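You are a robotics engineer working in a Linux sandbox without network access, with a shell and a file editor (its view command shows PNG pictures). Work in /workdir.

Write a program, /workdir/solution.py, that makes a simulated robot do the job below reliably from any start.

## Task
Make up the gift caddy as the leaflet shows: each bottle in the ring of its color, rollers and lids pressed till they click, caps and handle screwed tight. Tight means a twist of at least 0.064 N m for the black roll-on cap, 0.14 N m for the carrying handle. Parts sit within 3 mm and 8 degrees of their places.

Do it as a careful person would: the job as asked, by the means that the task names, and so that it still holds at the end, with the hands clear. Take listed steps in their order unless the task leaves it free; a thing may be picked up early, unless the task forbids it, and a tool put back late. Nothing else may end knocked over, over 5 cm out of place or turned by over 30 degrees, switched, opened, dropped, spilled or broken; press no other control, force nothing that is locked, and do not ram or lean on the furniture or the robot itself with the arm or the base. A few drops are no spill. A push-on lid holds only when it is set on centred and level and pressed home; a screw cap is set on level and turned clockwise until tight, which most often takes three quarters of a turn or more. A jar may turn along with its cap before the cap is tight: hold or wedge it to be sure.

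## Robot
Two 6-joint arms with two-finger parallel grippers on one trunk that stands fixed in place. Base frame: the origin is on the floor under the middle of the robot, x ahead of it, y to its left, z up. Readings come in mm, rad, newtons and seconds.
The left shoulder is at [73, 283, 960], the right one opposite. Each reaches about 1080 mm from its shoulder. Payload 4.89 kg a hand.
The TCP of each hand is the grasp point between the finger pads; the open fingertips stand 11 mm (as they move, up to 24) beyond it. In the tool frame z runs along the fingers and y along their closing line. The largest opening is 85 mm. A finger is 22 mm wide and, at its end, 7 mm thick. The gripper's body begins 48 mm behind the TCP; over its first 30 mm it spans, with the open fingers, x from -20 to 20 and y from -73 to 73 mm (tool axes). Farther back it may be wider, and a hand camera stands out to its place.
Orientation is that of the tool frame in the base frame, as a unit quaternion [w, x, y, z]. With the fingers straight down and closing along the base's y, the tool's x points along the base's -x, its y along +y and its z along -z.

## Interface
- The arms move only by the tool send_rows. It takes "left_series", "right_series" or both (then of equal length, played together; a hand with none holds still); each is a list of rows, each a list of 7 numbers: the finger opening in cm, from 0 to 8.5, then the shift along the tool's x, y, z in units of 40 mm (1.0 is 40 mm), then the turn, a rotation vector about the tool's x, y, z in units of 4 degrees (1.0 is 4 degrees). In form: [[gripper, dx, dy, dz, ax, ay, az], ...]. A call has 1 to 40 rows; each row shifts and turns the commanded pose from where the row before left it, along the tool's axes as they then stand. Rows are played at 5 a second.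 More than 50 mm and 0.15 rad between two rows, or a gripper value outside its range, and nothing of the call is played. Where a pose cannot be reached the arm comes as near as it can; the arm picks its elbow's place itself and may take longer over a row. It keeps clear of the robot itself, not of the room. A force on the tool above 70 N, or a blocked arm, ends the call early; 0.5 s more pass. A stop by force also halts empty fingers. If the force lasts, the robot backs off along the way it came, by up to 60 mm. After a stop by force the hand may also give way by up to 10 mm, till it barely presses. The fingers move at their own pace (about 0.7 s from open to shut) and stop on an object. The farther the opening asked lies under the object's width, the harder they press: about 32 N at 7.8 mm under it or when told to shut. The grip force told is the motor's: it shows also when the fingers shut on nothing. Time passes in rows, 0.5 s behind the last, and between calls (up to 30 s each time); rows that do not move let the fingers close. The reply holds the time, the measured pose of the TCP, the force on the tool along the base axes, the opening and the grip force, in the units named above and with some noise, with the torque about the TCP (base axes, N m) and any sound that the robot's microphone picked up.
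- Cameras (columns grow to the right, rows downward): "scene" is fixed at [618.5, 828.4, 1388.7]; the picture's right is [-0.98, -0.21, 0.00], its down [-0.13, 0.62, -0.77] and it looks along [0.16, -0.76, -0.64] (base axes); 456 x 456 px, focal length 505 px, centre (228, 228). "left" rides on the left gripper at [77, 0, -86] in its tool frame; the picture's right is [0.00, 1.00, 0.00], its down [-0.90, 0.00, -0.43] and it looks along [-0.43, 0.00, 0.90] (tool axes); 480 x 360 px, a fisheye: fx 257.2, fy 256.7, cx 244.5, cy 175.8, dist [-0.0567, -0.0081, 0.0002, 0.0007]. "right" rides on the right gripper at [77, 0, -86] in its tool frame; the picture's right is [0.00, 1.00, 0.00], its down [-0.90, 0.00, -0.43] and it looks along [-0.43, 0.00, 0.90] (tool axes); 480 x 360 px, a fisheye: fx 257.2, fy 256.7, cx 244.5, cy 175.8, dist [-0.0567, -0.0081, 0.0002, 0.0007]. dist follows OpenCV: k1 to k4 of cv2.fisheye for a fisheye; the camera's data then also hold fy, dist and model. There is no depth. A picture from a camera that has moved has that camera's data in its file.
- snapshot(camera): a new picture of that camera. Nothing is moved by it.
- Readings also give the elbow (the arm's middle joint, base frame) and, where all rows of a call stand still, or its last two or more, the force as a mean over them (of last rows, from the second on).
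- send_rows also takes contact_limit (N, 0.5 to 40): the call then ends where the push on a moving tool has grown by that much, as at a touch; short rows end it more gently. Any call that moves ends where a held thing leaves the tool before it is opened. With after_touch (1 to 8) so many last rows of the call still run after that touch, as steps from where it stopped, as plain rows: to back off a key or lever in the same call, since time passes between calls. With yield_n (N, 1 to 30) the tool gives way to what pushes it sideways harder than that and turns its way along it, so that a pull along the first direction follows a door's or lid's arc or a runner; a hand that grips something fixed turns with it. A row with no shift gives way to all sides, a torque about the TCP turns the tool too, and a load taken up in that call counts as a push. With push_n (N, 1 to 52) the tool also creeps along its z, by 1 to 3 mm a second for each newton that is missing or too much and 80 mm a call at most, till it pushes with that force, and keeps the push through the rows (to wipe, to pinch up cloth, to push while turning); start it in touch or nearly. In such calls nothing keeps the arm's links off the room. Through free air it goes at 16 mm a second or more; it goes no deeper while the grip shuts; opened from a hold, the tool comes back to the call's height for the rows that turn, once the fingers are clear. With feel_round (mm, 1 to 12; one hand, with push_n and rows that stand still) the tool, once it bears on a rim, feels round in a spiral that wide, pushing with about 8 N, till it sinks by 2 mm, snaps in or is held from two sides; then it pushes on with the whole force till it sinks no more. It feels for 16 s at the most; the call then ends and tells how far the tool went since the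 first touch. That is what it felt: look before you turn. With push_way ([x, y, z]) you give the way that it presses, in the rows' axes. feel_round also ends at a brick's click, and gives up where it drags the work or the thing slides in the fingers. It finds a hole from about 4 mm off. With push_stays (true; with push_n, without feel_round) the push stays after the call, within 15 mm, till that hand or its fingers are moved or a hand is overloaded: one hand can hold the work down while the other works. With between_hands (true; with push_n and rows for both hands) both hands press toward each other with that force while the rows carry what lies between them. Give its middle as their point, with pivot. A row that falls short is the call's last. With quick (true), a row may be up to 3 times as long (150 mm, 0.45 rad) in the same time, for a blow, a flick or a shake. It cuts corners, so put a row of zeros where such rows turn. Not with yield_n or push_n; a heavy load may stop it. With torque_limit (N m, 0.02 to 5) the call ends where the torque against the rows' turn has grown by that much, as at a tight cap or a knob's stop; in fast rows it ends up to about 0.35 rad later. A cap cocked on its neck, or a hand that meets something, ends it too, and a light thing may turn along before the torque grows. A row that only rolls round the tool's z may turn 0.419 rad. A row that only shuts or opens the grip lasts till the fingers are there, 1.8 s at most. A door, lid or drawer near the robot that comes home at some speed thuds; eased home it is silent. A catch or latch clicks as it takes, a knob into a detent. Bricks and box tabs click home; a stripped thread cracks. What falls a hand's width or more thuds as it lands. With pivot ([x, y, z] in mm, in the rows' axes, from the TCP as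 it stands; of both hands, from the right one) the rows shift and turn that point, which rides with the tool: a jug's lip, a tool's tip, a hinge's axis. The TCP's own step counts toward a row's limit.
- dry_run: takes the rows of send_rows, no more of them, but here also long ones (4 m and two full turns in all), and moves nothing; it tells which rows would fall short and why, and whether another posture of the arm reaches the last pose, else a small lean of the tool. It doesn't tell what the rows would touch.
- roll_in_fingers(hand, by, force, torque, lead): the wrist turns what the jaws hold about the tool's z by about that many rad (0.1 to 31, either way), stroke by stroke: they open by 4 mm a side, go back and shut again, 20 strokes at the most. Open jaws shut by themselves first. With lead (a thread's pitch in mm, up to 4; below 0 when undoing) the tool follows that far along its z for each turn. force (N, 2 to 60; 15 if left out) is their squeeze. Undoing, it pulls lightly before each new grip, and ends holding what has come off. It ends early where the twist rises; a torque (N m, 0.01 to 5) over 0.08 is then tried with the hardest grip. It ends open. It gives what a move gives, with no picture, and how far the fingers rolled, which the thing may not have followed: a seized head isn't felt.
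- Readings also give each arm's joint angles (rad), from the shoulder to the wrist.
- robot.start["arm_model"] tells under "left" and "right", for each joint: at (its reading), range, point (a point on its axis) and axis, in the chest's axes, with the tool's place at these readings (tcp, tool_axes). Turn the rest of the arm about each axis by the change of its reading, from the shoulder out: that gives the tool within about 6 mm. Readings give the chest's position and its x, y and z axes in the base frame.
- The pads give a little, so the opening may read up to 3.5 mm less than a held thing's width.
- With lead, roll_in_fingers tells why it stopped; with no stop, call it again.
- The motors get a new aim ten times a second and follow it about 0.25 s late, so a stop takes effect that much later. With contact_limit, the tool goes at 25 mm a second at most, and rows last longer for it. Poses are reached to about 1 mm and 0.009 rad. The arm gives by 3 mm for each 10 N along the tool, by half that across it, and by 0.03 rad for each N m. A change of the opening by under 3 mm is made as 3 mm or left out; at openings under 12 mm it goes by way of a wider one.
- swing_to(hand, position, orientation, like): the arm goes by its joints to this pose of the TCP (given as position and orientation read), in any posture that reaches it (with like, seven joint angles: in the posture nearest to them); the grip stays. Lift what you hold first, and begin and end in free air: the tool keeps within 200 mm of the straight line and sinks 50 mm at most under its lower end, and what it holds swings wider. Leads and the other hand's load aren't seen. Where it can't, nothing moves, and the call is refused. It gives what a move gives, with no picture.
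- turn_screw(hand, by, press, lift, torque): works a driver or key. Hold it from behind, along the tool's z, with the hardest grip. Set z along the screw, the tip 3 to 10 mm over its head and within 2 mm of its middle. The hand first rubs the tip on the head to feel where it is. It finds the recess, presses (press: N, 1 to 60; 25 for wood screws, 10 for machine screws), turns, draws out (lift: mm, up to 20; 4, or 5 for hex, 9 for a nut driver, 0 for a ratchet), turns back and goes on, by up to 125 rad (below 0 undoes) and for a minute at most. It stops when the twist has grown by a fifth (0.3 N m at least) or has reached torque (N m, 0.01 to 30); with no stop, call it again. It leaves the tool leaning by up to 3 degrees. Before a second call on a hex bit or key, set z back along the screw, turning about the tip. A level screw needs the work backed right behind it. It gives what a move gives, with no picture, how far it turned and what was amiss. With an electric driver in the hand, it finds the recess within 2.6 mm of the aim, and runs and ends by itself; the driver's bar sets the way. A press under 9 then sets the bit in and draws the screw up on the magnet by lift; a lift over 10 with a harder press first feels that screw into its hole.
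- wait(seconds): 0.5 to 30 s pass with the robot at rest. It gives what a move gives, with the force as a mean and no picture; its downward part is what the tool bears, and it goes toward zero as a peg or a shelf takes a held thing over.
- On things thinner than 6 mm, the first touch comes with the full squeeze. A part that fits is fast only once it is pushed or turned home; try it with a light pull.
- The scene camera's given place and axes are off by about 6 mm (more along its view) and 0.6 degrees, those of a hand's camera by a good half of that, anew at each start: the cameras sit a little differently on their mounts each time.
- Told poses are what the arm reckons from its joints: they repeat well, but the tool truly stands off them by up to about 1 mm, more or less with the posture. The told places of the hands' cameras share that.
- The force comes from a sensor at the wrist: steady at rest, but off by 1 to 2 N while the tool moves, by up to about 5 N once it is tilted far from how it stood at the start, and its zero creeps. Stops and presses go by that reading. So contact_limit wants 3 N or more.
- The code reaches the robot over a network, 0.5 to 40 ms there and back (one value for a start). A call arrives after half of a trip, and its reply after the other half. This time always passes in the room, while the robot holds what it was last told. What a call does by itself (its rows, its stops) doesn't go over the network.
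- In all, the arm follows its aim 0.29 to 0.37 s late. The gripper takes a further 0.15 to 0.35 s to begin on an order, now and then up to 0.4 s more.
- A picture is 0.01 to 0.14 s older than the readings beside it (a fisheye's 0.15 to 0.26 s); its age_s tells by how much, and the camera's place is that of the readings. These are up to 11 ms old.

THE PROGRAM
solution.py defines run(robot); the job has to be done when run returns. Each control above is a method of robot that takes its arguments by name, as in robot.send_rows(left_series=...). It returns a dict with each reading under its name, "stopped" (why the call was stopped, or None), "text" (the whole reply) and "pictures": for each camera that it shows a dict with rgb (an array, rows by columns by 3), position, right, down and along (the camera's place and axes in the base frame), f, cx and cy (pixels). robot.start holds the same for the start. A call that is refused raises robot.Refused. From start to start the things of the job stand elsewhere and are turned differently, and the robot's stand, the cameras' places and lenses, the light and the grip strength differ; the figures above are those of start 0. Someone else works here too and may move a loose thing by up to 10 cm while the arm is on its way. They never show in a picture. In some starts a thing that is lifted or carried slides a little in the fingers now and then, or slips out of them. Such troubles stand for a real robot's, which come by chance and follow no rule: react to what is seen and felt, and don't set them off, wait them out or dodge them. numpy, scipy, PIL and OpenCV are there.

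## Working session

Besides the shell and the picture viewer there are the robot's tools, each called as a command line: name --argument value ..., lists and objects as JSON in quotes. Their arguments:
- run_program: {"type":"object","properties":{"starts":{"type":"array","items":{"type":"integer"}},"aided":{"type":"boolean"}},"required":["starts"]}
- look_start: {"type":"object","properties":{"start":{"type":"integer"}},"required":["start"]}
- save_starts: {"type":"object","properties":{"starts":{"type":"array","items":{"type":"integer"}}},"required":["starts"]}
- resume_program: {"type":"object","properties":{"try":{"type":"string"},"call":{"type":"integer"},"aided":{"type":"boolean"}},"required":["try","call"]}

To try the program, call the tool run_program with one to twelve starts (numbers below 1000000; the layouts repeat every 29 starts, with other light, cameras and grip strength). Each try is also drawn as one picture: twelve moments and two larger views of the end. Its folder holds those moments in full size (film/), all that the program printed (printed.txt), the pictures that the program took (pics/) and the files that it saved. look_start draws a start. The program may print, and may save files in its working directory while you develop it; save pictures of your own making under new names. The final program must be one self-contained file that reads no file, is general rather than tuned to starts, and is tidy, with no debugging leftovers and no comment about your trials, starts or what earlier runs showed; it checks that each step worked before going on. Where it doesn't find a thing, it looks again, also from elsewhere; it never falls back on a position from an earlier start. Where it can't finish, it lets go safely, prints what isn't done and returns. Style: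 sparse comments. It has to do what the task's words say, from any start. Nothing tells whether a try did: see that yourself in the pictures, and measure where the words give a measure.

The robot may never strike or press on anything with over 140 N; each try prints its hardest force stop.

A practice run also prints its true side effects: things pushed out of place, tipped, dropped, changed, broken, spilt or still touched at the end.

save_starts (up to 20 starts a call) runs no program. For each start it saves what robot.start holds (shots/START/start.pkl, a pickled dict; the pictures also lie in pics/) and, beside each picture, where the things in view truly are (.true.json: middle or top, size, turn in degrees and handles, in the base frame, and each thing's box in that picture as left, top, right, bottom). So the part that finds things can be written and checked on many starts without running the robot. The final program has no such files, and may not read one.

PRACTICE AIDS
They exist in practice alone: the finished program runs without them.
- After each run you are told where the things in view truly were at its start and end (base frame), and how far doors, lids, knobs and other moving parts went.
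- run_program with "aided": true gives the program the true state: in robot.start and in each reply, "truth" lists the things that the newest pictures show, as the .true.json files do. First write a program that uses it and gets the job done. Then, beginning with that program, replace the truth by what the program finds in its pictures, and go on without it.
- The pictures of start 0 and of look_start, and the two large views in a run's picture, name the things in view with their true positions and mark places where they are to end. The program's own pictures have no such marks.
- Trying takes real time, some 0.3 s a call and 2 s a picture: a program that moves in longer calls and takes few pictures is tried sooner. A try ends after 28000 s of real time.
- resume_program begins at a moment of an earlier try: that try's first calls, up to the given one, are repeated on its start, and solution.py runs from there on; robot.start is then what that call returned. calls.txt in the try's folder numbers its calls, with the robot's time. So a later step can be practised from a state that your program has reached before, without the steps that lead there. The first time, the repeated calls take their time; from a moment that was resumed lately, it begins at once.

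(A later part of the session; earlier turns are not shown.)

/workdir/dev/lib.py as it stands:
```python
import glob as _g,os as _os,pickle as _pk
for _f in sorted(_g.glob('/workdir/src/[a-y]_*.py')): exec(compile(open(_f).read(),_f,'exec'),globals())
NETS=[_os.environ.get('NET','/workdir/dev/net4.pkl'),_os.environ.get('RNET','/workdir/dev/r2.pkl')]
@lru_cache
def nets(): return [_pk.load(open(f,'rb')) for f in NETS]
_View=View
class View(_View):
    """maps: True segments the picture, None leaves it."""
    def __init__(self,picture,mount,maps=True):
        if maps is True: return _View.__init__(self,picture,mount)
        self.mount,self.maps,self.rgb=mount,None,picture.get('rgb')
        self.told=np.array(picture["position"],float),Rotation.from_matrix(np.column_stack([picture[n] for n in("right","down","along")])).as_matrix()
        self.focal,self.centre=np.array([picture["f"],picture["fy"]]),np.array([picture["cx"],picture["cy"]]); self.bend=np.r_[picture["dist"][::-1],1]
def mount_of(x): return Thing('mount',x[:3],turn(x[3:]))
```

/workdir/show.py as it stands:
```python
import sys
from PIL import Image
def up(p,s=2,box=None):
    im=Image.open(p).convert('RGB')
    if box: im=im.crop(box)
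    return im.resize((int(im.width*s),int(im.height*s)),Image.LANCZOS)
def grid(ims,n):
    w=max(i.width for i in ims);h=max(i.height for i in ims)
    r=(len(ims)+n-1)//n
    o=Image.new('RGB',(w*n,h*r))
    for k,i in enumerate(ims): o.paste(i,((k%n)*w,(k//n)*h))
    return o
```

```bash
cd /workdir; cat src/c_vision.py; cat dev/harness.py
```

```text
# ---------------------------------------------------------------- seeing

PIXEL = 1 / 257


@lru_cache
def nets():
    """The layers of the two nets. Each is stored as its shape, a scale and a bias for each output, and a byte a weight."""
    data, layers = io.BytesIO(lzma.decompress(base64.b85decode("".join(WEIGHTS.split())))), []
    while head := data.read(4):
        inputs, outputs = map(int, np.frombuffer(head, "<u2"))
        scale, bias = np.frombuffer(data.read(8 * outputs), "<f4").reshape(2, outputs)
        layers.append((np.frombuffer(data.read(inputs * outputs), "i1").reshape(inputs, outputs) * scale, bias))
    return layers[:19], layers[19:]


def convolve(x, layers):
    weights, bias = next(layers)
    if len(weights) > x.shape[2]:
        rows, columns, _ = x.shape
        x = np.pad(x, ((1, 1), (1, 1), (0, 0)))
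        x = np.concatenate([x[i:i + rows, j:j + columns] for i in range(3) for j in range(3)], 2)
    return (x.reshape(-1, len(weights)) @ weights + bias).reshape(*x.shape[:2], -1)


def refine(x, layers):
    x = np.maximum(x, 0)
    return x + np.maximum(convolve(x, layers), 0)


def encode(x, layers, depth):
    levels = []
    for _ in range(depth):
        x = refine(convolve(np.concatenate([x[i::2, j::2] for i in (0, 1) for j in (0, 1)], 2), layers), layers)
        levels.append(x)
    return levels


def segment(rgb):
    """A small U-Net: for each channel, the share of each 2 x 2 pixels that shows it, from 0 to 255."""
    layers, (rows, columns, _) = iter(nets()[0]), rgb.shape
    *levels, x = encode(np.pad(rgb, ((0, -rows % 32), (0, -columns % 32), (0, 0))).astype(np.float32) / 64 - 2, layers, 5)
    for skipped in levels[::-1]:
        x = refine(skipped + convolve(x, layers).repeat(2, 0).repeat(2, 1), layers)
    shares = 255 / (1 + np.exp(-np.clip(convolve(x, layers)[:rows // 2, :columns // 2], -20, 20)))
    return {name: np.rint(shares[..., i]).astype(np.uint8) for i, name in enumerate(CHANNELS)}


Sighting = namedtuple("Sighting", "shift axis shift_spread axis_spread")


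def sight_roller(point, view):
    """The second net: how far a roller lies beside the line of sight to a point, and its axis. It looks both ways up."""
    frame, steps, found = upright(unit(point - view.eye)), (np.arange(64) - 31.5) * 0.6, []
    at = view.pixels(point + steps[:, None] * frame[:, 0] + steps[:, None, None] * frame[:, 1])
    crop = cv2.remap(view.rgb, at.astype(np.float32), None, cv2.INTER_CUBIC).astype(np.float32)
    crop = (crop - 0.7 * crop.mean((0, 1))) / 48
    for way in (1, -1):
        layers = iter(nets()[1])
        found.append(convolve(encode(crop[::way, ::way], layers, 6)[-1], layers)[0, 0] * np.r_[[way] * 4, 1, 1, 1])
    mean = np.mean(found, 0)
    return Sighting(frame[:, :2] @ mean[:2], frame @ unit(mean[2:5]), *np.exp(mean[5:]))


class View:
    """A picture of a hand's camera. The mount is the camera's true pose, seen from its told one."""

    def __init__(self, picture, mount):
        self.mount, self.rgb = mount, np.ascontiguousarray(picture["rgb"])
        axes = np.column_stack([picture[name] for name in ("right", "down", "along")])
        self.told = np.array(picture["position"], float), Rotation.from_matrix(axes).as_matrix()
        self.focal, self.centre = np.array([picture["f"], picture["fy"]]), np.array([picture["cx"], picture["cy"]])
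        self.bend = np.r_[picture["dist"][::-1], 1]
        self.maps = segment(self.rgb)
        self.maps.update(colour=self.either(COLOURS), cover=self.either(PARTS + ("robot",)))

    def either(self, channels):
        return np.minimum(sum(self.maps[name].astype(int) for name in channels), 255).astype(np.uint8)

    @property
    def eye(self):
        return self.told[0] + self.told[1] @ self.mount.p

    @property
    def axes(self):
        return self.told[1] @ self.mount.R

    def pixels(self, points):
        seen = (points - self.eye) @ self.axes
        off = np.hypot(seen[..., 0], seen[..., 1]) + 1e-9
        angle = np.minimum(np.arctan2(off, seen[..., 2]), 1.6)
        return seen[..., :2] * (angle * np.polyval(self.bend, angle ** 2) / off)[..., None] * self.focal + self.centre

    def rays(self, pixels):
        flat = (np.asarray(pixels, float) - self.centre) / self.focal
        angle = off = norm(flat)[..., None] + 1e-9
        for _ in range(8):
            angle = off / np.polyval(self.bend, np.minimum(angle, 1.5) ** 2)
        return np.concatenate([flat * np.sin(angle) / off, np.cos(angle)], -1) @ self.axes.T

    def read(self, points, *channels):
        """The channels' shares at these points. What lies off the picture counts as covered."""
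        at = (self.pixels(points) / 2 - 0.25).astype(np.float32).reshape(-1, points.shape[-2], 2)
        return [cv2.remap(self.maps[name], at, None, cv2.INTER_LINEAR, borderValue=255 * (name == "cover"))
                .reshape(points.shape[:-1]) / 255 for name in channels]


def shows(patch, p, R, eye):
    """Whether the patch, at one or many poses, faces the eye well enough."""
    sight = unit(eye - p - R @ patch.inner.mean(0))
    return patch.facing * dot(sight, R[..., 2]) > 0.25 * abs(patch.facing) - 1e-9


def outline(thing, patch, eye):
    """Points on the patch's outline as the eye sees it, with the outward normals there."""
    hulls = []
    for piece in patch.pieces:
        corners = thing.at(piece) - eye
        seen = corners @ upright(unit(corners.mean(0)))
        if seen[:, 2].min() > 5:
            order = cv2.convexHull((seen[:, :2] / seen[:, 2:]).astype(np.float32), returnPoints=False)[:, 0]
            corners = corners[np.r_[order, order[0]]]
            hulls.append((corners, unit(np.cross(corners[1:], corners[:-1]))))
    points, normals = [np.zeros((0, 3))], [np.zeros((0, 3))]
    for corners, sides in hulls:
        run = np.r_[0, np.cumsum(norm(np.diff(unit(corners), axis=0)))]
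        count = int(np.clip(run[-1] / PIXEL / 3, 10, 80))
        at = np.interp((np.arange(count) + 0.5) / count * run[-1], run, np.arange(len(run)))
        side = at.astype(int)
        spots = corners[side] + (at - side)[:, None] * (corners[side + 1] - corners[side])
        free = spots[:, 2] + eye[2] > thing.hidden_below
        for _, others in hulls:
            if others is not sides:
                free &= ((spots + 0.5 * sides[side]) @ others.T).max(1) > 0
        points.append(spots[free] + eye)
        normals.append(sides[side][free])
    return np.vstack(points), np.vstack(normals)


Edges = namedtuple("Edges", "points normals miss pixel found hidden")


def edges(thing, view, reach):
    """For each outline point, how many pixels farther out the picture's edge lies."""
    steps, rows = np.arange(-reach - 2, reach + 3), [(*np.zeros((2, 0, 3)), *np.zeros((4, 0), bool))]
    for part in SHAPES[thing.kind]:
        points, normals = outline(thing, part, view.eye) if shows(part, thing.p, thing.R, view.eye) else ((), ())
        if not len(points):
            continue
        pixel = norm(points - view.eye) * PIXEL
        lines = points[:, None] + (normals * pixel[:, None])[:, None] * steps[:, None]
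        share, cover, own = view.read(lines, part.channel, "cover", SHAPES[thing.kind][0].channel)
        if thing.kind in PARTS:
            cover = cover - own
        elif thing.kind == "pad":
            cover = cover - view.read(lines, "robot")[0]
        falls = (share[:, 1:-2] >= 0.5) & (share[:, 2:-1] < 0.5)
        i, j = np.arange(len(points)), 1 + np.where(falls, abs(steps[1:-2] + 0.5), np.inf).argmin(1)
        found = falls.any(1)
        miss = steps[j] + (share[i, j] - 0.5) / np.maximum(share[i, j] - share[i, j + 1], 0.01)
        hidden = np.where(found, cover[i, j + 2], cover[:, reach + 2]) > 0.5
        rows.append((points, normals, np.where(found, miss, reach), pixel, found, hidden))
    return Edges(*map(np.concatenate, zip(*rows)))


def slack(shift, tilt, spin=None):
    """How firmly a pose is known: its spread in mm and rad, as weights."""
    spread = np.r_[np.broadcast_to(shift, 3), tilt, tilt, tilt if spin is None else spin]
    return np.diag(spread ** -2.0)


LOOSE = slack(30, 1.0)
ON_TABLE = slack((50, 50, 0.7), 1e-4, 1.0)
FIXED = slack(1e-3, 1e-5)
MOUNT = slack((4, 4, 7), 0.008)


def misses(thing, view, reach):
    """Points of the thing, each with a direction, how far along it the view puts the point, and a weight."""
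    if thing.kind == "roller":
        # The axis is told by a point far out on it. Edges are many and err together, so these few weigh more.
        seen, lever, sides = sight_roller(thing.middle, view), 1000, np.array(across(unit(thing.middle - view.eye)))
        normals, angle = np.array(across(thing.axis)), np.arccos(np.clip(dot(seen.axis, thing.axis), -1, 1))
        spreads = np.repeat([seen.shift_spread, lever * seen.axis_spread], 2)
        return (thing.middle + np.outer([0, 0, lever, lever], thing.axis), np.vstack([sides, normals]),
                np.r_[sides @ seen.shift, lever * angle * unit(normals @ seen.axis)],
                4 / spreads ** 2 / (1 + (seen.axis_spread / 0.15) ** 4))
    seen = edges(thing, view, reach)
    weights = seen.found * np.where(seen.hidden, 0.15, 1) / (1 + (seen.miss / (0.4 * reach)) ** 2) ** 2
    return seen.points, seen.normals, seen.miss * seen.pixel, weights / seen.pixel ** 2


def adjust(priors, pairs, reaches):
    """Moves things and mounts till the things of the (thing, view) pairs lie where the views show them.

    The priors tell what may move, and how firmly it is held to its present pose.
    """
    slot = {thing: np.arange(6) + 6 * i for i, thing in enumerate(priors)}
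    first = {thing: (thing.middle, thing.R) for thing in priors}
    for reach in reaches:
        normal = block_diag(*priors.values())
        pull = normal @ np.concatenate([np.r_[middle - thing.middle, turn_of(R @ thing.R.T)]
                                        for thing, (middle, R) in first.items()])
        for thing, view in pairs:
            points, normals, miss, weights = misses(thing, view, reach)
            index, slopes = slot[thing], [normals, np.cross(points - thing.middle, normals)]
            if view.mount in slot:
                index = np.r_[index, slot[view.mount]]
                slopes += [-normals @ view.axes, np.cross(normals, points - view.eye) @ view.axes]
            slopes = np.hstack(slopes)
            normal[np.ix_(index, index)] += slopes.T * weights @ slopes
            pull[index] += slopes.T * weights @ miss
        step = np.linalg.solve(normal, pull)
        for thing in priors:
            change, middle = step[slot[thing]], thing.middle
            thing.R = turn(change[3:]) @ thing.R
            thing.p = thing.p + middle + change[:3] - thing.middle


def fit(thing, views, prior=LOOSE, reaches=(8, 6, 4, 3, 2, 2)):
    adjust({thing: prior}, [(thing, view) for view in views], reaches)
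    return thing


def support(thing, view):
    """How many uncovered outline points lie on an edge, and how many there are. A roller goes by its area."""
    if thing.kind == "roller":
        share, cover = np.mean(view.read(thing.at(SHAPES["roller"][0].inner), "roller", "cover"), 1)
        seen = sight_roller(thing.middle, view)
        doubt = (norm(seen.shift) / 3) ** 4 + (norm(seen.axis - thing.axis) / 0.5) ** 4 + (seen.axis_spread / 0.25) ** 4
        return 40 * share / (1 + doubt), 40 * (1 - cover + share)
    seen = edges(thing, view, 3)
    good = seen.found / (1 + (seen.miss / 1.5) ** 4)
    return (good * ~seen.hidden).sum(), (~seen.hidden).sum()


def agreement(thing, views):
    good, count = np.sum([support(thing, view) for view in views], 0)
    return good / (count + 6)


def likeness(kind, p, R, views):
    """A quick score of many poses, by what shows at points inside the thing."""
    total = np.zeros(len(p))
    for part in SHAPES[kind]:
        points = p[:, None] + part.inner @ np.swapaxes(R, 1, 2)
        for view in views:
            share, cover, own = view.read(points, part.channel, "cover", SHAPES[kind][0].channel)
            cover = np.maximum(cover - own * (kind in PARTS), 0)
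            total += (2 * share + np.minimum(cover, 1 - share) - 1).mean(1) * shows(part, p, R, view.eye) * (
                1 if part is SHAPES[kind][0] else 0.3)
    return total


def blobs(view, channel, known):
    """The rays through the patches of a channel that the known things do not explain."""
    mask = (view.maps[channel] > 127).astype(np.uint8)
    for thing in known:
        for piece in SHAPES[thing.kind][0].pieces:
            hull = cv2.convexHull(np.rint(view.pixels(thing.at(piece)) / 2).astype(np.int32))
            cv2.fillConvexPoly(mask, hull, 0)
            cv2.polylines(mask, [hull], True, 0, 2)
    _, _, boxes, centres = cv2.connectedComponentsWithStats(mask)
    return [(box[4], view.rays(centre * 2 + 0.5)) for box, centre in zip(boxes[1:], centres[1:]) if box[4] > 10]


AXES = np.array([upright(heading(yaw) * np.sin(tilt) + UP * np.cos(tilt))
                 for tilt, count in ((0, 1), (20, 6), (62, 12), (90, 24), (125, 8), (180, 1))
                 for tilt in [rad(tilt)] for yaw in np.arange(count) * 2 * np.pi / count])


def flipped(thing):
    return thing.moved(thing.at([0, 0, LENGTH[thing.kind]]), upright(-thing.axis))


def facing(point, views, most=6):
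    """The nearest views in which nothing of the robot hides the point."""
    point = np.asarray(point, float)[None]
    clear = [view for view in views if view.read(point, "cover", "robot")[1][0] < 0.5
             and dot(unit(point[0] - view.eye), view.axes[:, 2]) > 0.6
             and (abs(view.pixels(point[0]) - view.centre) < view.centre).all()]
    return sorted(clear, key=lambda view: norm(view.eye - point[0]))[:most]


def merit(thing, views):
    return agreement(thing, views) + likeness(thing.kind, thing.p[None], thing.R[None], views)[0] / len(views) / 2


def part_near(kind, middles, views):
    """The pose that best explains the views among those round the given middles."""
    middles = np.asarray(middles)
    for spread in (RADIUS[kind] / 2 + LENGTH[kind] / 8, 0):
        R = np.tile(AXES, (len(middles), 1, 1))
        p = middles.repeat(len(AXES), 0) - R[..., 2] * LENGTH[kind] / 2
        score = likeness(kind, p, R, views)
        best = score.argmax()
        steps = np.array(list(itertools.product((-1, 0, 1), (-1, 0, 1), [0])))
        middles = p[best] + R[best, :, 2] * LENGTH[kind] / 2 + steps * spread
    tries = []
    for i in np.argsort(-score):
        if len(tries) < 3 and all(abs(dot(R[i, :, 2], other.axis)) < 0.85 for other in tries):
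            tries.append(Thing(kind, p[i], R[i]))
    best = max((fit(thing, views, reaches=(10, 7, 5, 3)) for thing in tries), key=lambda thing: merit(thing, views))
    return max((fit(thing, views) for thing in (best, flipped(best))), key=lambda thing: merit(thing, views))


def overlap(thing, other):
    if thing.kind != other.kind:
        return False
    return norm(thing.middle - other.middle) < max(RADIUS[thing.kind] * 1.2, LENGTH[thing.kind] / 4)


def find_parts(kind, views, known=(), wanted=lambda point: True):
    """All parts of a kind that at least two views agree on, with their merits."""
    found, tried = {}, []
    while True:
        leads = []
        for view in views:
            for area, ray in blobs(view, kind, [*known, *found]):
                line = view.eye + ray * ((TABLE + np.arange(8, 40 + LENGTH[kind], 7) - view.eye[2]) / ray[2])[:, None]
                if ray[2] < -0.3 and wanted(line[2]) and all(norm(line - point).min() > 8 for point in tried):
                    leads.append((area * min(norm(line[2] - view.eye), 300) ** 2, line))
        if not leads or len(tried) > 40:
            return found
        line = max(leads, key=lambda lead: lead[0])[1]
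        tried.append(line[2])
        near = facing(line[2], views)
        if len(near) < 2:
            continue
        thing = part_near(kind, line, near)
        witnesses = sum(good > 0.5 * count > 3 for good, count in (support(thing, view) for view in near))
        if witnesses > 1 and thing.middle[2] > TABLE and not any(overlap(thing, other) for other in [*known, *found]):
            found[thing] = merit(thing, near)


def colour_votes(points, views):
    return sum(np.mean(view.read(points, *COLOURS), 1) for view in views)


def find_flat(kind, views, within):
    """A thing that stands flat on the table, searched for over a box of x and y."""
    spacing, count = 30, 24
    (x0, x1), (y0, y1) = within
    places = np.array(list(itertools.product(np.arange(x0, x1, spacing), np.arange(y0, y1, spacing), [TABLE])))
    turns = turn(UP * (np.arange(count) * 2 * np.pi / count)[:, None])
    own = SHAPES[kind][0]
    corners = np.vstack(own.pieces)
    probes = np.vstack([corners * [0.8, 0.8, 1], corners * [0.8, 0, 1], corners * [0, 0.8, 1], own.inner])
    score = sum(view.read(places[:, None] + probes * [0.6, 0.6, 1], own.channel)[0].mean(1) for view in views)
    places = places[np.argsort(-score)[:25]]
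    p, R = places.repeat(count, 0), np.tile(turns, (len(places), 1, 1))
    score = sum(view.read(p[:, None] + probes @ np.swapaxes(R, 1, 2), own.channel)[0].mean(1) for view in views)
    first = fit(Thing(kind, p[score.argmax()], R[score.argmax()]), views, ON_TABLE, (30, 20, 14, 10))
    tries = [fit(first.moved(first.p, first.R @ quarter), views, ON_TABLE, (20, 14, 10, 6, 4, 3))
             for quarter in turns[::count // 4]]
    return max(tries, key=lambda thing: merit(thing, views))
# ---- development harness
import pickle,time,traceback,sys
BLIND=False; UPTO=None; RESUME=None; TEST=None
OUT=open('log.txt','w'); LOG=[]; JOB=[None]; T0=time.time()
def say(*a): print('%6.1f'%JOB[0].link.readings['t'],*[np.round(x,2).tolist() if isinstance(x,(np.ndarray,np.floating)) else x for x in a],flush=True,file=OUT)
_uid=itertools.count()
def dumpthing(t):
    if t is None: return None
    if not hasattr(t,'uid'): t.uid=next(_uid)
    return (t.kind,t.p.copy(),t.R.copy(),t.colour,t.uid)
def model():
    j=JOB[0]; s=j.scene
    return dict(caddy=dumpthing(s.caddy),boards=[*map(dumpthing,s.boards)],leaflet=dumpthing(s.leaflet),loose=[*map(dumpthing,s.loose)],seated={tuple(k):v.copy() for k,v in s.seated.items()},
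        loads={h.name:dumpthing(h.load) for h in j.hands},mounts={h.name:(h.mount.p.copy(),h.mount.R.copy()) for h in j.hands},done=[tuple(k) for k in j.done],bounds=s.bounds,bare=s.bare)
def event(what,**k): LOG.append(dict(event=what,t=JOB[0].link.readings['t'],model=model(),state={k:v for k,v in JOB[0].link.readings.items() if k not in('pictures','text','truth')},**k))
def _look(self):
    st={k:v for k,v in self.link.readings.items() if k not in('pictures','text','truth')}
    r=self.link.call('snapshot',camera=self.name); pic=r['pictures'][self.name]; d=dict(pic); d.pop('rgb')
    tag=[f.name for f in traceback.extract_stack()[:-1] if f.name in('survey','find','fetch','pick','insert','confirm','press','screw','regain_caddy','put_down','audit')]
    LOG.append(dict(d,event='look',hand=self.name,tag=tag[-1] if tag else '',n=r.get('taken'),t=st['t'],state=st,model=model(),truth=r.get('truth')))
    return View(pic,self.mount)
Hand.look=_look
def wrap(cls,name,before=None,after=None):
    old=getattr(cls,name)
    def new(self,*a,**k):
        b=before(self,*a,**k) if before else None
        r=old(self,*a,**k)
        if after: after(self,b,r,*a,**k)
        return r
    setattr(cls,name,new)
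def lean_of(R): return round(float(np.degrees(np.arccos(np.clip(-R[2,2],-1,1)))))
wrap(Job,'advance',lambda s,site:event('advance',site=tuple(site)) or say('--',title(site),site.at,'real %.0f cpu %.0f'%(time.time()-T0,time.process_time())))
wrap(Job,'pick',lambda s,h,part,p,R,w:(say('pick',h.name,part.kind,np.round(part.middle,1),part.axis,'lean',lean_of(R),'open',h.opening),event('pick',hand=h.name,part=dumpthing(part))),lambda s,b,r,h,*a:say(' got',h.width))
wrap(Job,'let_go',lambda s,h,o:event('let_go',hand=h.name))
wrap(Job,'put_down',None,lambda s,b,r,h,site:say('put down',np.round(list(s.scene.loose)[-1].middle),list(s.scene.loose)[-1].axis))
wrap(Job,'recover',lambda s,t:(say('TROUBLE',t),event('trouble',text=str(t))))
_print=print
def print(*a,**k):
    if 'file' in k or 'trying again' not in str(a[0]): _print(*a,**k)
wrap(Job,'survey',None,lambda s,b,r,*a:(say('survey',s.scene.caddy.p,{k:sum(p.kind==k for p in s.scene.loose) for k in PARTS},[(b.kind,np.round(b.p[:2])) for b in s.scene.boards],s.scene.leaflet and np.round(s.scene.leaflet.p),'wall',s.scene.bounds['p'][2,1]+s.scene.bounds['half'][2,1],s.scene.bounds['p'][1,0]-s.scene.bounds['half'][1,0],[h.mount.p.round(1) for h in s.hands]),event('survey')))
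wrap(Job,'gauge',lambda s,h,site,v:(h.load,s.scene.seat(site).p),lambda s,b,r,h,site,v:(say(' gauge dp',h.load.p-b[0].p,'da %.1f'%np.degrees(np.arccos(np.clip(h.load.axis@b[0].axis,-1,1))),'target',(r-b[1])[:2],'agree',np.array([agreement(t,[u]) for t in(h.carried(),s.scene.caddy) for u in v])),event('gauge',hand=h.name,site=tuple(site),wmount=(v[1].mount.p,v[1].mount.R))))
TW=[]
wrap(Hand,'twist',None,lambda s,b,r,*a:TW.append('%.0f'%(100*r)))
wrap(Job,'stroke',lambda *a:TW.clear(),lambda s,b,r,h,site,*a:say('  stroke %.1f+%.2f'%(s.turned[site],r[0]),'twist %.2f drift %.2f'%r[1:],' '.join(TW),'z %.1f'%h.measured()[0][2]))
wrap(Job,'screw_plan',None,lambda s,b,r,site:say(' screw',r[0].name,'lean',lean_of(r[1].grasp.R),'stroke %.1f'%(r[1].first-r[1].last),'hold',r[2] and lean_of(r[2].R)))
def conf(s,site,views,height,*a):
    seen=fit(s.scene.seat(site,height),views,slack((1,1,2),.03),(8,6,4,3,2)); say(' confirm',site.kind,seen.middle-s.scene.seat(site,height).middle,'tilt %.1f'%np.degrees(np.arccos(min(1,seen.axis[2]))),'agree %.2f'%agreement(seen,views))
wrap(Job,'confirm',conf)
_call=Link.call
def call(self,control,**k):
    r=_call(self,control,**k); self.n=getattr(self,'n',0)+1
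    if control!='snapshot':
        h=[h for h in HANDS if h+'_series' in k][0]; f=sys._getframe(1); names=[]
        while f: names.append(f.f_code.co_name); f=f.f_back
        fine=names[2]=='press' and 'travel' not in names or names[2] in('probe','put_down') and 'travel' not in names
        if r['stopped'] or r.get('heard') or fine: say('   #%d'%self.n,names[2],h[0],r[h+'_position'],'F',r.get(h+'_mean force',r[h+'_force']),'Tz',r[h+'_torque'][2],'w',r[h+'_gripper_width'],r.get('heard') or '',(r['stopped'] or '')[:70])
    return r
Link.call=call
def run(robot):
    if BLIND:
        Job.read_load=lambda s,h,v:event('read_load',hand=h.name); Job.confirm=lambda s,site,*a:SEATS[site.kind].home
        def gauge(s,h,site,v):
            s.scene.track_caddy(v); event('gauge',hand=h.name,site=tuple(site)); return s.scene.seat(site).p*[1,1,0]
        Job.gauge=gauge
    if RESUME:
        def unplain(x):
            if isinstance(x,tuple) and x and x[0]=='nd': return np.frombuffer(x[3],np.dtype(x[1])).reshape(x[2]).copy()
            if isinstance(x,dict): return {k:unplain(v) for k,v in x.items()}
            return type(x)(map(unplain,x)) if isinstance(x,(list,tuple)) else x
        m,more,st=unplain(pickle.loads(lzma.decompress(base64.b85decode(RESUME))))
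        for k,v in {**st,**more}.items(): robot.start.setdefault(k,v)
    job=JOB[0]=Job(robot)
    if RESUME:
        s=job.scene; thing=lambda a:a and Thing(*a[:4]); s.caddy=thing(m['caddy']); s.boards=[*map(thing,m['boards'])]; s.leaflet=thing(m['leaflet']); s.loose={thing(a):1. for a in m['loose']}
        s.seated={Site(*k):v for k,v in m['seated'].items()}; s.bounds=m['bounds']; s.bare=m['bare']; job.done={Site(*k) for k in m['done']}; job.turned={k:0. for k in s.seated}
        for h in job.hands:
            h.load=thing(m['loads'][h.name]); h.mount.p,h.mount.R=m['mounts'][h.name]
            if h.load: h.opening=h.width-8
        job.survey=lambda *a:event('survey')
    if TEST: job.work=lambda:TEST(job)
    if UPTO:
        old=job.next_site; job.next_site=lambda kind:old(kind) if kind in UPTO else None
    try:
        try: job.work()
        except Exception: traceback.print_exc(file=sys.stdout)
        job.finish()
    finally:
        _print([e['text'] for e in LOG if e['event']=='trouble'][:6].__repr__()[:300]); event('end'); pickle.dump(LOG,open('log.pkl','wb')); say('real %.0f cpu %.0f'%(time.time()-T0,time.process_time()))
```

```bash
cd /workdir; ls; ls runs 2>/dev/null | tail -15; cat dev/ev.py; cat dev/replay.py
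```

```text
__pycache__
build.py
cal006.pkl
cal1.py
cam.py
collect1.py
dev
ds
pics
prof.py
runs
shots
show.py
solution.py
src
start0
v
xl.py
027_start90
028_start90
029_start90
030_start101
030_start102
030_start103
030_start104
030_start105
030_start106
030_start107
030_start108
030_start109
030_start110
030_start111
030_start112
# python ev.py run t0 t1 [cols] : the looks between two times; raw crop | net | model, round the load (or the picture's middle)
import sys
from replay import *
from label import PAL
from show import grid
def panel(e,after,size=220,span=32,centre=None):
    v=view_of(e); rgb=rgb_of(e); m=after['model']; j=job_at(dict(after,state=e['state']))
    loads=[h.carried() for h in j.hands if h.load]
    c=centre if centre is not None else loads[0].middle if loads else v.eye+v.axes[:,2]*170
    z=unit(c-v.eye); x=unit(np.cross(v.axes[:,1],z)); y=np.cross(z,x); g=(np.arange(size)+.5-size/2)*2*span/size
    P=c+g[None,:,None]*x+g[:,None,None]*y; uv=v.pixels(P).astype(np.float32); im=cv2.remap(rgb,uv,None,cv2.INTER_CUBIC); im=np.ascontiguousarray((255*(im/255.)**.8).astype(np.uint8))
    b=im.copy(); d=norm(c-v.eye)
    for n in PARTS+('face','hollow'):
        k=cv2.remap(v.maps[n],uv/2-.25,None,cv2.INTER_LINEAR)>127; cv2.drawContours(b,cv2.findContours(k.astype(np.uint8),cv2.RETR_LIST,cv2.CHAIN_APPROX_NONE)[0],-1,PAL[n] if n!='face' else (0,255,0),1)
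    for t in loads+[j.scene.seat(s) for s in j.scene.seated]+list(j.scene.loose):
        if norm(t.middle-c)>span*2+40: continue
        Q=outline(t,SHAPES[t.kind][0],v.eye)[0]-v.eye; u=np.c_[Q@x,Q@y]/(Q@z)[:,None]*d*size/2/span+size/2-.5
        for q in np.rint(u).astype(int): cv2.circle(b,tuple(map(int,q)),1,(255,255,0),-1)
    cv2.putText(im,'%.0f %s %s'%(e['t'],e['hand'][0],e['tag']),(2,12),0,.42,(255,255,255),1)
    return Image.fromarray(np.hstack([im,b]))
if __name__=='__main__':
    run=sys.argv[1]; L=load(run); E=looks(run,L); t0,t1=map(float,sys.argv[2:4]); span=float(os.environ.get('S',32)); C=os.environ.get('C'); ims=[]
    for e in E:
        if t0<=e['t']<=t1:
            i=[k for k,x in enumerate(L) if x is e][0]; after=next(x for x in L[i+1:] if x['event']!='look' and (x['event']!='read_load' or e['tag']=='pick'))
            if after['t']>e['t']+2: after=e
            ims.append(panel(e,after,span=span,centre=C and np.array(eval(C),float) if C else None))
            h=[h for h in HANDS if e['model']['loads'][h]]
            if h:
                k=e['model']['loads'][h[0]][0]; c=job_at(dict(after,state=e['state'])).hands[h[0]=='right']
                if c.load: c=c.carried(); print('%.0f'%e['t'],e['hand'],c.middle.round(1),c.axis.round(2),[(t['centre'],t['tilt']) for t in e['truth'] if t['name'].endswith(k) and norm(t['centre']-c.middle)<50])
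    grid(ims[:16],int(sys.argv[4]) if len(sys.argv)>4 else 3).save('/workdir/v/a.png')
from lib import *
import pickle,json,glob,os
from PIL import Image
START=pickle.load(open(sorted(glob.glob('/workdir/shots/*/start.pkl'))[0],'rb'))
def load(run):
    L=pickle.load(open(f'/workdir/runs/{run}/log.pkl','rb')); return L
def thing(a): return a and Thing(*a[:4])
class FakeRobot:
    class Refused(Exception): pass
    def __init__(s,state): s.start=dict(START); s.start.update(state)
def job_at(e):
    j=Job(FakeRobot(e['state'])); m=e['model']; s=j.scene
    s.caddy=thing(m['caddy']); s.boards=[*map(thing,m['boards'])]; s.leaflet=thing(m['leaflet']); s.loose={thing(a):1. for a in m['loose']}
    s.seated={Site(*k):v.copy() for k,v in m['seated'].items()}; s.bounds=m['bounds']; j.done={Site(*k) for k in m['done']}
    s.bare=m.get('bare')
    for h in j.hands: h.load=thing(m['loads'][h.name]); h.mount.p,h.mount.R=m['mounts'][h.name]
    return j
def looks(run,L=None):
    L=L or load(run); E=[e for e in L if e['event']=='look']
    fs=sorted((f for f in glob.glob(f'/workdir/runs/{run}/pics/*.png') if not os.path.basename(f).startswith('000_')),key=lambda f:int(os.path.basename(f).split('_')[0]))
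    if len(fs)!=len(E): print('pictures',len(fs),'looks',len(E))
    for e,f in zip(E,fs): assert e['hand'] in os.path.basename(f); e['file']=f
    E=E[:len(fs)]
    return E
def rgb_of(e): return np.array(Image.open(e['file']).convert('RGB'))
def view_of(e,m=None,seg=True):
    m=m or e['model']; return View(dict(e,rgb=rgb_of(e)) if seg else e,Thing('mount',*m['mounts'][e['hand']]),True if seg else None)
```

```bash
cd /workdir; for s in 101 102 103 104 105 106 107 108 109 110 111 112; do echo "== $s"; grep TROUBLE runs/030_start$s/log.txt | sed 's/^ *//' | awk '{t=$1; $1="";$2=""; if($0!=p){ if(p!="") printf "%s x%d;", p, n; printf " @%d", t; p=$0; n=0}; n++} END{printf "%s x%d\n", p, n}' | cut -c1-900; done
```

```text
== 101
 @194  the bottle slipped out of the fingers x1; @585  the green roller does not sit in its place x1; @667  the roller is not where it was x1; @748  the roller does not find its seat x2; @958  the roller is not where it was x1; @1531  the cap slipped out of the fingers x1; @1916  the lid slipped out of the fingers x1; @2071  the dipper is not where it was x1; @2205  the dipper does not find its seat x2; @2295  there is no place for the dipper x25; @2362  the caddy cannot be looked at x1
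== 102
 @94  the fingers met something on the way to the bottle x3; @230  the bottle does not find its seat x1; @284  the bottle is not where it was x1; @744  the green roller does not sit in its place x1; @991  the rose roller does not sit in its place x1; @1285  the roller does not find its seat x1; @1307  the roller slipped out of the fingers x1; @1405  no grasp reaches the roller x32; @1960  the dipper is not where it was x2; @2149  the dipper does not find its seat x2; @2239  there is no place for the dipper x24; @2304  the caddy cannot be looked at x1
== 103
 @205  the bottle does not find its seat x3; @519  the bottle is not where it was x4; @935  the roller is not where it was x1; @1031  the roller does not find its seat x1; @1040  the roller has shifted in the fingers x1; @1045  there is no place for the roller x123; @1087  the caddy cannot be looked at x1
== 104
 @294  the roller is not where it was x1; @427  the roller does not find its seat x1; @653  the roller is not where it was x1; @758  the roller does not find its seat x2; @900  the lavender roller does not sit in its place x1; @1016  the roller is not where it was x2; @2187  the dipper does not find its seat x2; @2267  there is no place for the dipper x26; @2341  the caddy cannot be looked at x1
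== 105
 @409  the lavender roller does not sit in its place x1; @498  the roller does not find its seat x1; @503  there is no place for the roller x123; @570  the caddy cannot be looked at x1
== 106
 @299  the roller is not where it was x2; @419  the roller slipped out of the fingers x1; @667  there is no place for the roller x126; @722  the caddy cannot be looked at x1
== 107
 @339  the fingers missed the roller x1; @722  the roller does not find its seat x1; @1649  the citrus cap does not sit in its place x1; @1760  no citrus cap was found x12; @3474  the dipper has shifted in the fingers x1; @3480  there is no place for the dipper x27; @3532  the caddy cannot be looked at x1
== 108
 @488  the rose roller does not sit in its place x1; @549  the roller is not where it was x1; @725  the citrus roller does not sit in its place x1; @1031  the roller is not where it was x1; @1139  no citrus roller was found x5; @1735  the citrus roller does not sit in its place x1; @1837  the roller is not where it was x1; @1945  no citrus roller was found x2; @3084  the dipper does not find its seat x2; @3152  there is no place for the dipper x26; @3219  the caddy cannot be looked at x1
== 109
 @131  the bottle slipped out of the fingers x1; @466  the roller does not find its seat x2; @608  the rose roller does not sit in its place x2; @759  the roller does not find its seat x2; @822  there is no place for the roller x119; @882  the caddy cannot be looked at x1
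== 110
 @547  the roller is not where it was x2; @650  the roller does not find its seat x2; @736  there is no place for the roller x122; @775  the caddy cannot be looked at x1
== 111
 @209  the bottle is not where it was x3; @776  the roller is not where it was x1; @1055  the roller does not find its seat x2; @2284  the handle is not where it was x1; @2518  the handle does not sit in its place x1; @2626  no handle was found x11; @3810  the rose cap does not sit in its place x1; @3945  the caddy is not where it was x4; @4100  the cap is not where it was x5
== 112
 @433  the roller does not find its seat x2; @495  there is no place for the roller x124; @542  the caddy cannot be looked at x1
```

```bash
cd /workdir; grep -B6 -A3 "does not sit" runs/030_start111/log.txt | cut -c1-200 | head -70; grep -B6 -A3 "does not sit" runs/030_start107/log.txt | cut -c1-200 | head -40
```

```text
2399.5   stroke 0.0+5.24 twist 0.03 drift -0.02 1 2 2 3 2 1 1 -3 -2 z 896.4
2423.4   stroke 5.2+5.24 twist 0.03 drift -0.01 4 2 3 3 2 2 1 -3 -1 z 893.6
2447.4   stroke 10.5+5.24 twist 0.04 drift -0.01 3 2 2 1 2 3 4 -4 -1 z 892.0
2475.8   stroke 15.7+5.24 twist -0.01 drift -0.00 2 4 4 3 3 3 3 2 4 3 0 3 3 -2 1 -0 z 891.1
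2503.5   stroke 20.9+4.19 twist 0.26 drift 0.00 4 2 5 4 3 4 3 3 2 4 3 3 3 0 17 27 -26 0 z 889.7
2508.6  confirm handle [-0.12, -0.56, -0.27] tilt 1.4 agree 0.45
2518.3 TROUBLE the handle does not sit in its place
2524.8 -- handle (0, 0) real 3537 cpu 175
2626.5 TROUBLE no handle was found
2636.1 -- handle (0, 0) real 3661 cpu 191
--
3648.7 TROUBLE no handle was found
3660.1 -- handle (0, 0) real 4743 cpu 340
3764.8 TROUBLE no handle was found
3798.3  confirm cap [0.05, -0.54, -0.38] tilt 1.9 agree 0.75
3798.3  confirm cap [-1.09, -0.56, -0.44] tilt 0.8 agree 0.65
3798.3  confirm cap [0.47, -0.58, -0.73] tilt 0.7 agree 0.42
3810.7 TROUBLE the rose cap does not sit in its place
3818.0  confirm cap [0.32, -0.19, 0.5] tilt 0.7 agree 0.53
3818.0  confirm lid [-0.19, 0.37, -0.08] tilt 1.1 agree 0.72
3818.0  confirm lid [-0.46, 0.08, -0.13] tilt 0.3 agree 0.74
1569.0   stroke 3.5+1.18 twist 0.01 drift -0.04 -4 -2 -1 -4 z 849.9
1582.3   stroke 4.7+1.18 twist -0.01 drift -0.02 -1 -2 -3 1 -2 z 847.4
1597.9   stroke 5.9+1.18 twist -0.01 drift 0.00 2 -0 -0 0 2 1 0 z 848.4
1612.8   stroke 7.1+1.18 twist 0.03 drift -0.04 1 -0 -4 -2 -0 -3 -4 z 845.9
1627.6   stroke 8.2+1.18 twist 0.14 drift -0.03 3 0 3 9 11 -14 -3 z 846.0
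1635.0  confirm cap [0.15, 1.51, -0.73] tilt 3.0 agree 0.40
1649.1 TROUBLE the citrus cap does not sit in its place
1652.5 -- citrus cap (84, 46) real 2290 cpu 103
1760.3 TROUBLE no citrus cap was found
1771.1 -- citrus cap (84, 46) real 2396 cpu 118
```

```bash
cd /workdir; awk '$1>2060 && $1<2300' runs/030_start101/log.txt | cut -c1-210 | head -70; echo; awk '$1>2100 && $1<2290' runs/030_start111/log.txt | grep -A30 dipper | cut -c1-210 | head -30
```

```text
2071.6 TROUBLE the dipper is not where it was
2077.1 -- dipper (92, -3) real 2661 cpu 115
2117.8 pick right dipper [892.4, -276.7, 794.5] [0.0, 0.0, 1.0] lean 0 open 40
2127.6  load dp [-3.38, -0.06, -0.94] da 3.6 agree 0.64
2127.6  got 21.6
2135.4  load dp [-1.8, 0.04, 2.92] da 0.7 agree 0.56
2135.4  gauge dp [-1.8, 0.04, 2.92] target [-0.08, -0.16] agree [0.56, 0.01, 0.56, 0.63]
2138.3  load dp [-1.05, 0.0, 3.14] da 0.9 agree 0.57
2138.3  gauge dp [-1.05, 0.0, 3.14] target [0.21, -0.07] agree [0.57, 0.13, 0.55, 0.64]
2142.5    #1337 probe r [832.3, -21.7, 849.1] F [2.02, -0.8, -0.12] Tz 0.01 w 21.6  
2144.5    #1338 probe r [833.2, -22.3, 845.1] F [1.97, -0.65, -0.42] Tz 0.01 w 21.6  
2146.1    #1339 probe r [833.0, -22.1, 843.7] F [1.8, -0.9, -0.2] Tz 0.02 w 21.6  stopped in row 5 (right hand): the force on the tool changed by as muc
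2147.1    #1340 probe r [832.2, -21.2, 849.5] F [2.3, -0.8, -0.6] Tz -0.02 w 21.6  
2148.3    #1341 probe r [833.7, -21.4, 849.4] F [2.36, -0.93, -0.19] Tz -0.01 w 21.6  
2150.3    #1342 probe r [833.7, -21.4, 845.2] F [2.3, -1.19, -0.22] Tz 0.02 w 21.6  
2151.9    #1343 probe r [833.5, -21.5, 843.9] F [2.0, -0.7, 0.4] Tz 0.01 w 21.6  stopped in row 5 (right hand): the force on the tool changed by as muc
2152.9    #1344 probe r [833.7, -21.5, 849.4] F [2.0, -1.4, -0.1] Tz -0.02 w 21.6  
2154.1    #1345 probe r [832.9, -20.5, 849.3] F [2.07, -0.97, -0.38] Tz -0.01 w 21.6  
2156.1    #1346 probe r [832.9, -20.5, 845.4] F [2.3, -1.05, -0.54] Tz 0.01 w 21.6  
2157.7    #1347 probe r [832.8, -20.7, 843.9] F [2.1, -0.8, -0.2] Tz 0.01 w 21.6  stopped in row 5 (right hand): the force on the tool changed by as muc
2158.7    #1348 probe r [832.2, -21.3, 849.1] F [2.2, -0.8, -0.2] Tz 0.0 w 21.6  
2159.9    #1349 probe r [831.3, -22.1, 849.3] F [2.26, -0.82, -0.16] Tz 0.0 w 21.6  
2161.9    #1350 probe r [831.2, -22.0, 845.5] F [2.2, -0.61, -0.14] Tz 0.01 w 21.6  
2163.4    #1351 probe r [831.3, -22.0, 843.6] F [2.1, -0.5, 0.2] Tz 0.02 w 21.6  stopped in row 5 (right hand): the force on the tool changed by as muc
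2164.5    #1352 probe r [832.1, -21.4, 850.1] F [1.8, -0.7, -0.3] Tz -0.01 w 21.6  
2165.7    #1353 probe r [832.9, -22.5, 850.0] F [1.85, -0.72, -0.45] Tz -0.01 w 21.6  
2167.7    #1354 probe r [833.1, -22.8, 845.8] F [1.72, -0.87, 0.01] Tz 0.01 w 21.6  
2169.2    #1355 probe r [833.0, -22.9, 843.6] F [2.0, -1.1, 0.5] Tz 0.01 w 21.6  stopped in row 5 (right hand): the force on the tool changed by as muc
2170.3    #1356 probe r [832.8, -22.8, 849.5] F [1.5, -1.0, -0.6] Tz 0.0 w 21.6  
2171.5    #1357 probe r [834.4, -21.3, 849.9] F [2.4, -0.69, -0.28] Tz -0.01 w 21.6  
2173.5    #1358 probe r [834.8, -21.3, 845.0] F [2.01, -0.77, -0.26] Tz 0.01 w 21.6  
2175.1    #1359 probe r [834.4, -21.2, 843.5] F [2.3, -0.7, -0.2] Tz 0.02 w 21.6  stopped in row 5 (right hand): the force on the tool changed by as muc
2176.1    #1360 probe r [834.1, -21.0, 849.5] F [2.3, -1.1, -0.3] Tz 0.0 w 21.6  
2177.3    #1361 probe r [832.7, -19.3, 849.2] F [2.25, -0.88, -0.43] Tz 0.0 w 21.6  
2179.3    #1362 probe r [833.1, -19.5, 845.0] F [2.01, -0.63, -0.44] Tz 0.01 w 21.6  
2180.8    #1363 probe r [832.9, -19.5, 843.6] F [2.1, -0.7, 0.4] Tz 0.01 w 21.6  stopped in row 5 (right hand): the force on the tool changed by as muc
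2181.8    #1364 probe r [832.5, -20.5, 849.6] F [1.7, -0.5, -0.4] Tz -0.01 w 21.6  
2183.1    #1365 probe r [831.3, -20.2, 849.6] F [1.92, -0.75, 0.18] Tz -0.01 w 21.6  
2185.1    #1366 probe r [830.9, -21.9, 845.1] F [2.17, -1.23, -0.14] Tz 0.0 w 21.6  
2186.7    #1367 probe r [831.0, -21.7, 843.7] F [2.1, -1.0, 0.1] Tz 0.01 w 21.6  stopped in row 5 (right hand): the force on the tool changed by as muc
2187.7    #1368 probe r [830.9, -20.0, 849.7] F [1.9, -1.1, -0.3] Tz -0.02 w 21.6  
2188.9    #1369 probe r [831.5, -22.3, 849.4] F [2.12, -0.99, -0.89] Tz 0.0 w 21.6  
2190.9    #1370 probe r [831.3, -22.3, 845.3] F [1.64, -1.06, -0.09] Tz 0.01 w 21.6  
2192.4    #1371 probe r [831.2, -22.3, 843.6] F [1.6, -1.1, 0.4] Tz 0.0 w 21.6  stopped in row 5 (right hand): the force on the tool changed by as muc
2193.5    #1372 probe r [831.3, -22.7, 849.2] F [2.4, -1.4, -0.6] Tz -0.02 w 21.6  
2194.7    #1373 probe r [833.1, -23.3, 849.2] F [2.1, -0.93, -0.17] Tz 0.0 w 21.6  
2196.7    #1374 probe r [833.1, -23.2, 845.2] F [1.93, -0.65, 0.07] Tz 0.01 w 21.6  
2198.3    #1375 probe r [833.2, -23.2, 843.6] F [2.6, -1.0, 0.5] Tz 0.01 w 21.6  stopped in row 5 (right hand): the force on the tool changed by as muc
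2199.3    #1376 probe r [832.5, -23.8, 849.5] F [2.2, -0.9, -0.8] Tz -0.01 w 21.6  
2200.5    #1377 probe r [833.9, -22.5, 849.6] F [2.09, -0.9, -0.29] Tz 0.0 w 21.6  
2202.6    #1378 probe r [834.4, -22.6, 845.3] F [1.65, -0.89, -0.36] Tz 0.01 w 21.6  
2204.2    #1379 probe r [834.2, -22.5, 843.5] F [1.6, -0.9, 0.2] Tz 0.0 w 21.6  stopped in row 5 (right hand): the force on the tool changed by as muc
2205.2    #1380 probe r [834.2, -22.8, 848.9] F [2.2, -1.0, -0.9] Tz -0.01 w 21.6  
2205.2 TROUBLE the dipper does not find its seat
2210.4 -- dipper (92, -3) real 2794 cpu 120
2222.7  load dp [-2.0, -0.06, 0.83] da 0.8 agree 0.71
2222.7  gauge dp [-2.0, -0.06, 0.83] target [-0.09, -0.6] agree [0.71, 0.04, 0.72, 0.61]
2225.5  load dp [-0.91, -0.0, -2.87] da 3.3 agree 0.60
2225.5  gauge dp [-0.91, -0.0, -2.87] target [-0.21, 0.12] agree [0.6, 0.15, 0.66, 0.64]
2232.0    #1397 probe r [834.1, -20.7, 848.3] F [2.11, -1.19, 0.3] Tz -0.04 w 21.6  
2234.0    #1398 probe r [834.2, -20.7, 844.4] F [2.0, -1.24, 0.07] Tz -0.05 w 21.6  
2235.4    #1399 probe r [834.2, -20.7, 843.4] F [1.6, -1.0, 0.8] Tz -0.03 w 21.6  stopped in row 5 (right hand): the force on the tool changed by as muc
2236.3    #1400 probe r [834.0, -20.8, 847.2] F [2.5, -1.4, -0.1] Tz -0.07 w 21.6  
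2237.5    #1401 probe r [834.1, -20.7, 847.2] F [2.44, -0.98, -0.06] Tz -0.07 w 21.6  
2239.5    #1402 probe r [834.7, -21.1, 843.5] F [2.22, -1.27, 0.28] Tz -0.06 w 21.6  
2240.9    #1403 probe r [834.6, -21.0, 843.4] F [2.4, -1.1, 0.4] Tz -0.06 w 21.6  stopped in row 4 (right hand): the force on the tool changed by as muc
2241.7    #1404 probe r [835.2, -20.4, 847.2] F [2.4, -1.3, -0.2] Tz -0.06 w 21.6  
2242.9    #1405 probe r [833.9, -20.2, 847.4] F [2.51, -0.92, 0.13] Tz -0.06 w 21.6  
2245.0    #1406 probe r [833.8, -20.4, 843.2] F [1.88, -1.21, 1.12] Tz -0.04 w 21.6  
2246.4    #1407 probe r [833.8, -20.3, 843.2] F [2.6, -1.4, 0.3] Tz -0.05 w 21.6  stopped in row 5 (right hand): the force on the tool changed by as muc

2231.7 -- dipper (92, -3) real 3017 cpu 164
2241.2 pick right dipper [892.3, -275.2, 794.5] [-0.0, 0.0, 1.0] lean 15 open 40
2251.5  load dp [-1.66, -0.36, -1.11] da 1.6 agree 0.72
2251.5  got 21.6
2261.6  load dp [0.13, -0.17, -1.01] da 0.4 agree 0.87
2261.6  gauge dp [-0.58, -0.27, -0.09] target [-0.34, -0.09] agree [0.83, 0.29, 0.7, 0.6]
2264.4  load dp [2.4, 0.22, -0.18] da 2.4 agree 0.76
2264.4  gauge dp [2.43, 0.35, 0.08] target [-0.11, -0.02] agree [0.77, 0.38, 0.66, 0.58]
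2268.3    #1382 probe r [895.9, -54.1, 843.8] F [-0.73, -1.9, 0.12] Tz -0.01 w 21.6  
2270.4    #1383 probe r [895.8, -54.5, 839.7] F [-0.52, -1.94, 0.32] Tz -0.01 w 21.6  
2272.8    #1384 probe r [896.2, -54.4, 827.3] F [-0.9, -1.73, 0.95] Tz -0.03 w 21.6  
2276.8  confirm dipper [0.16, -0.0, 2.0] tilt 0.4 agree 0.49
2276.8 -- dipper (92, -3) real 3093 cpu 167
2276.8 -- handle (0, 0) real 3093 cpu 167
2284.3 TROUBLE the handle is not where it was
```

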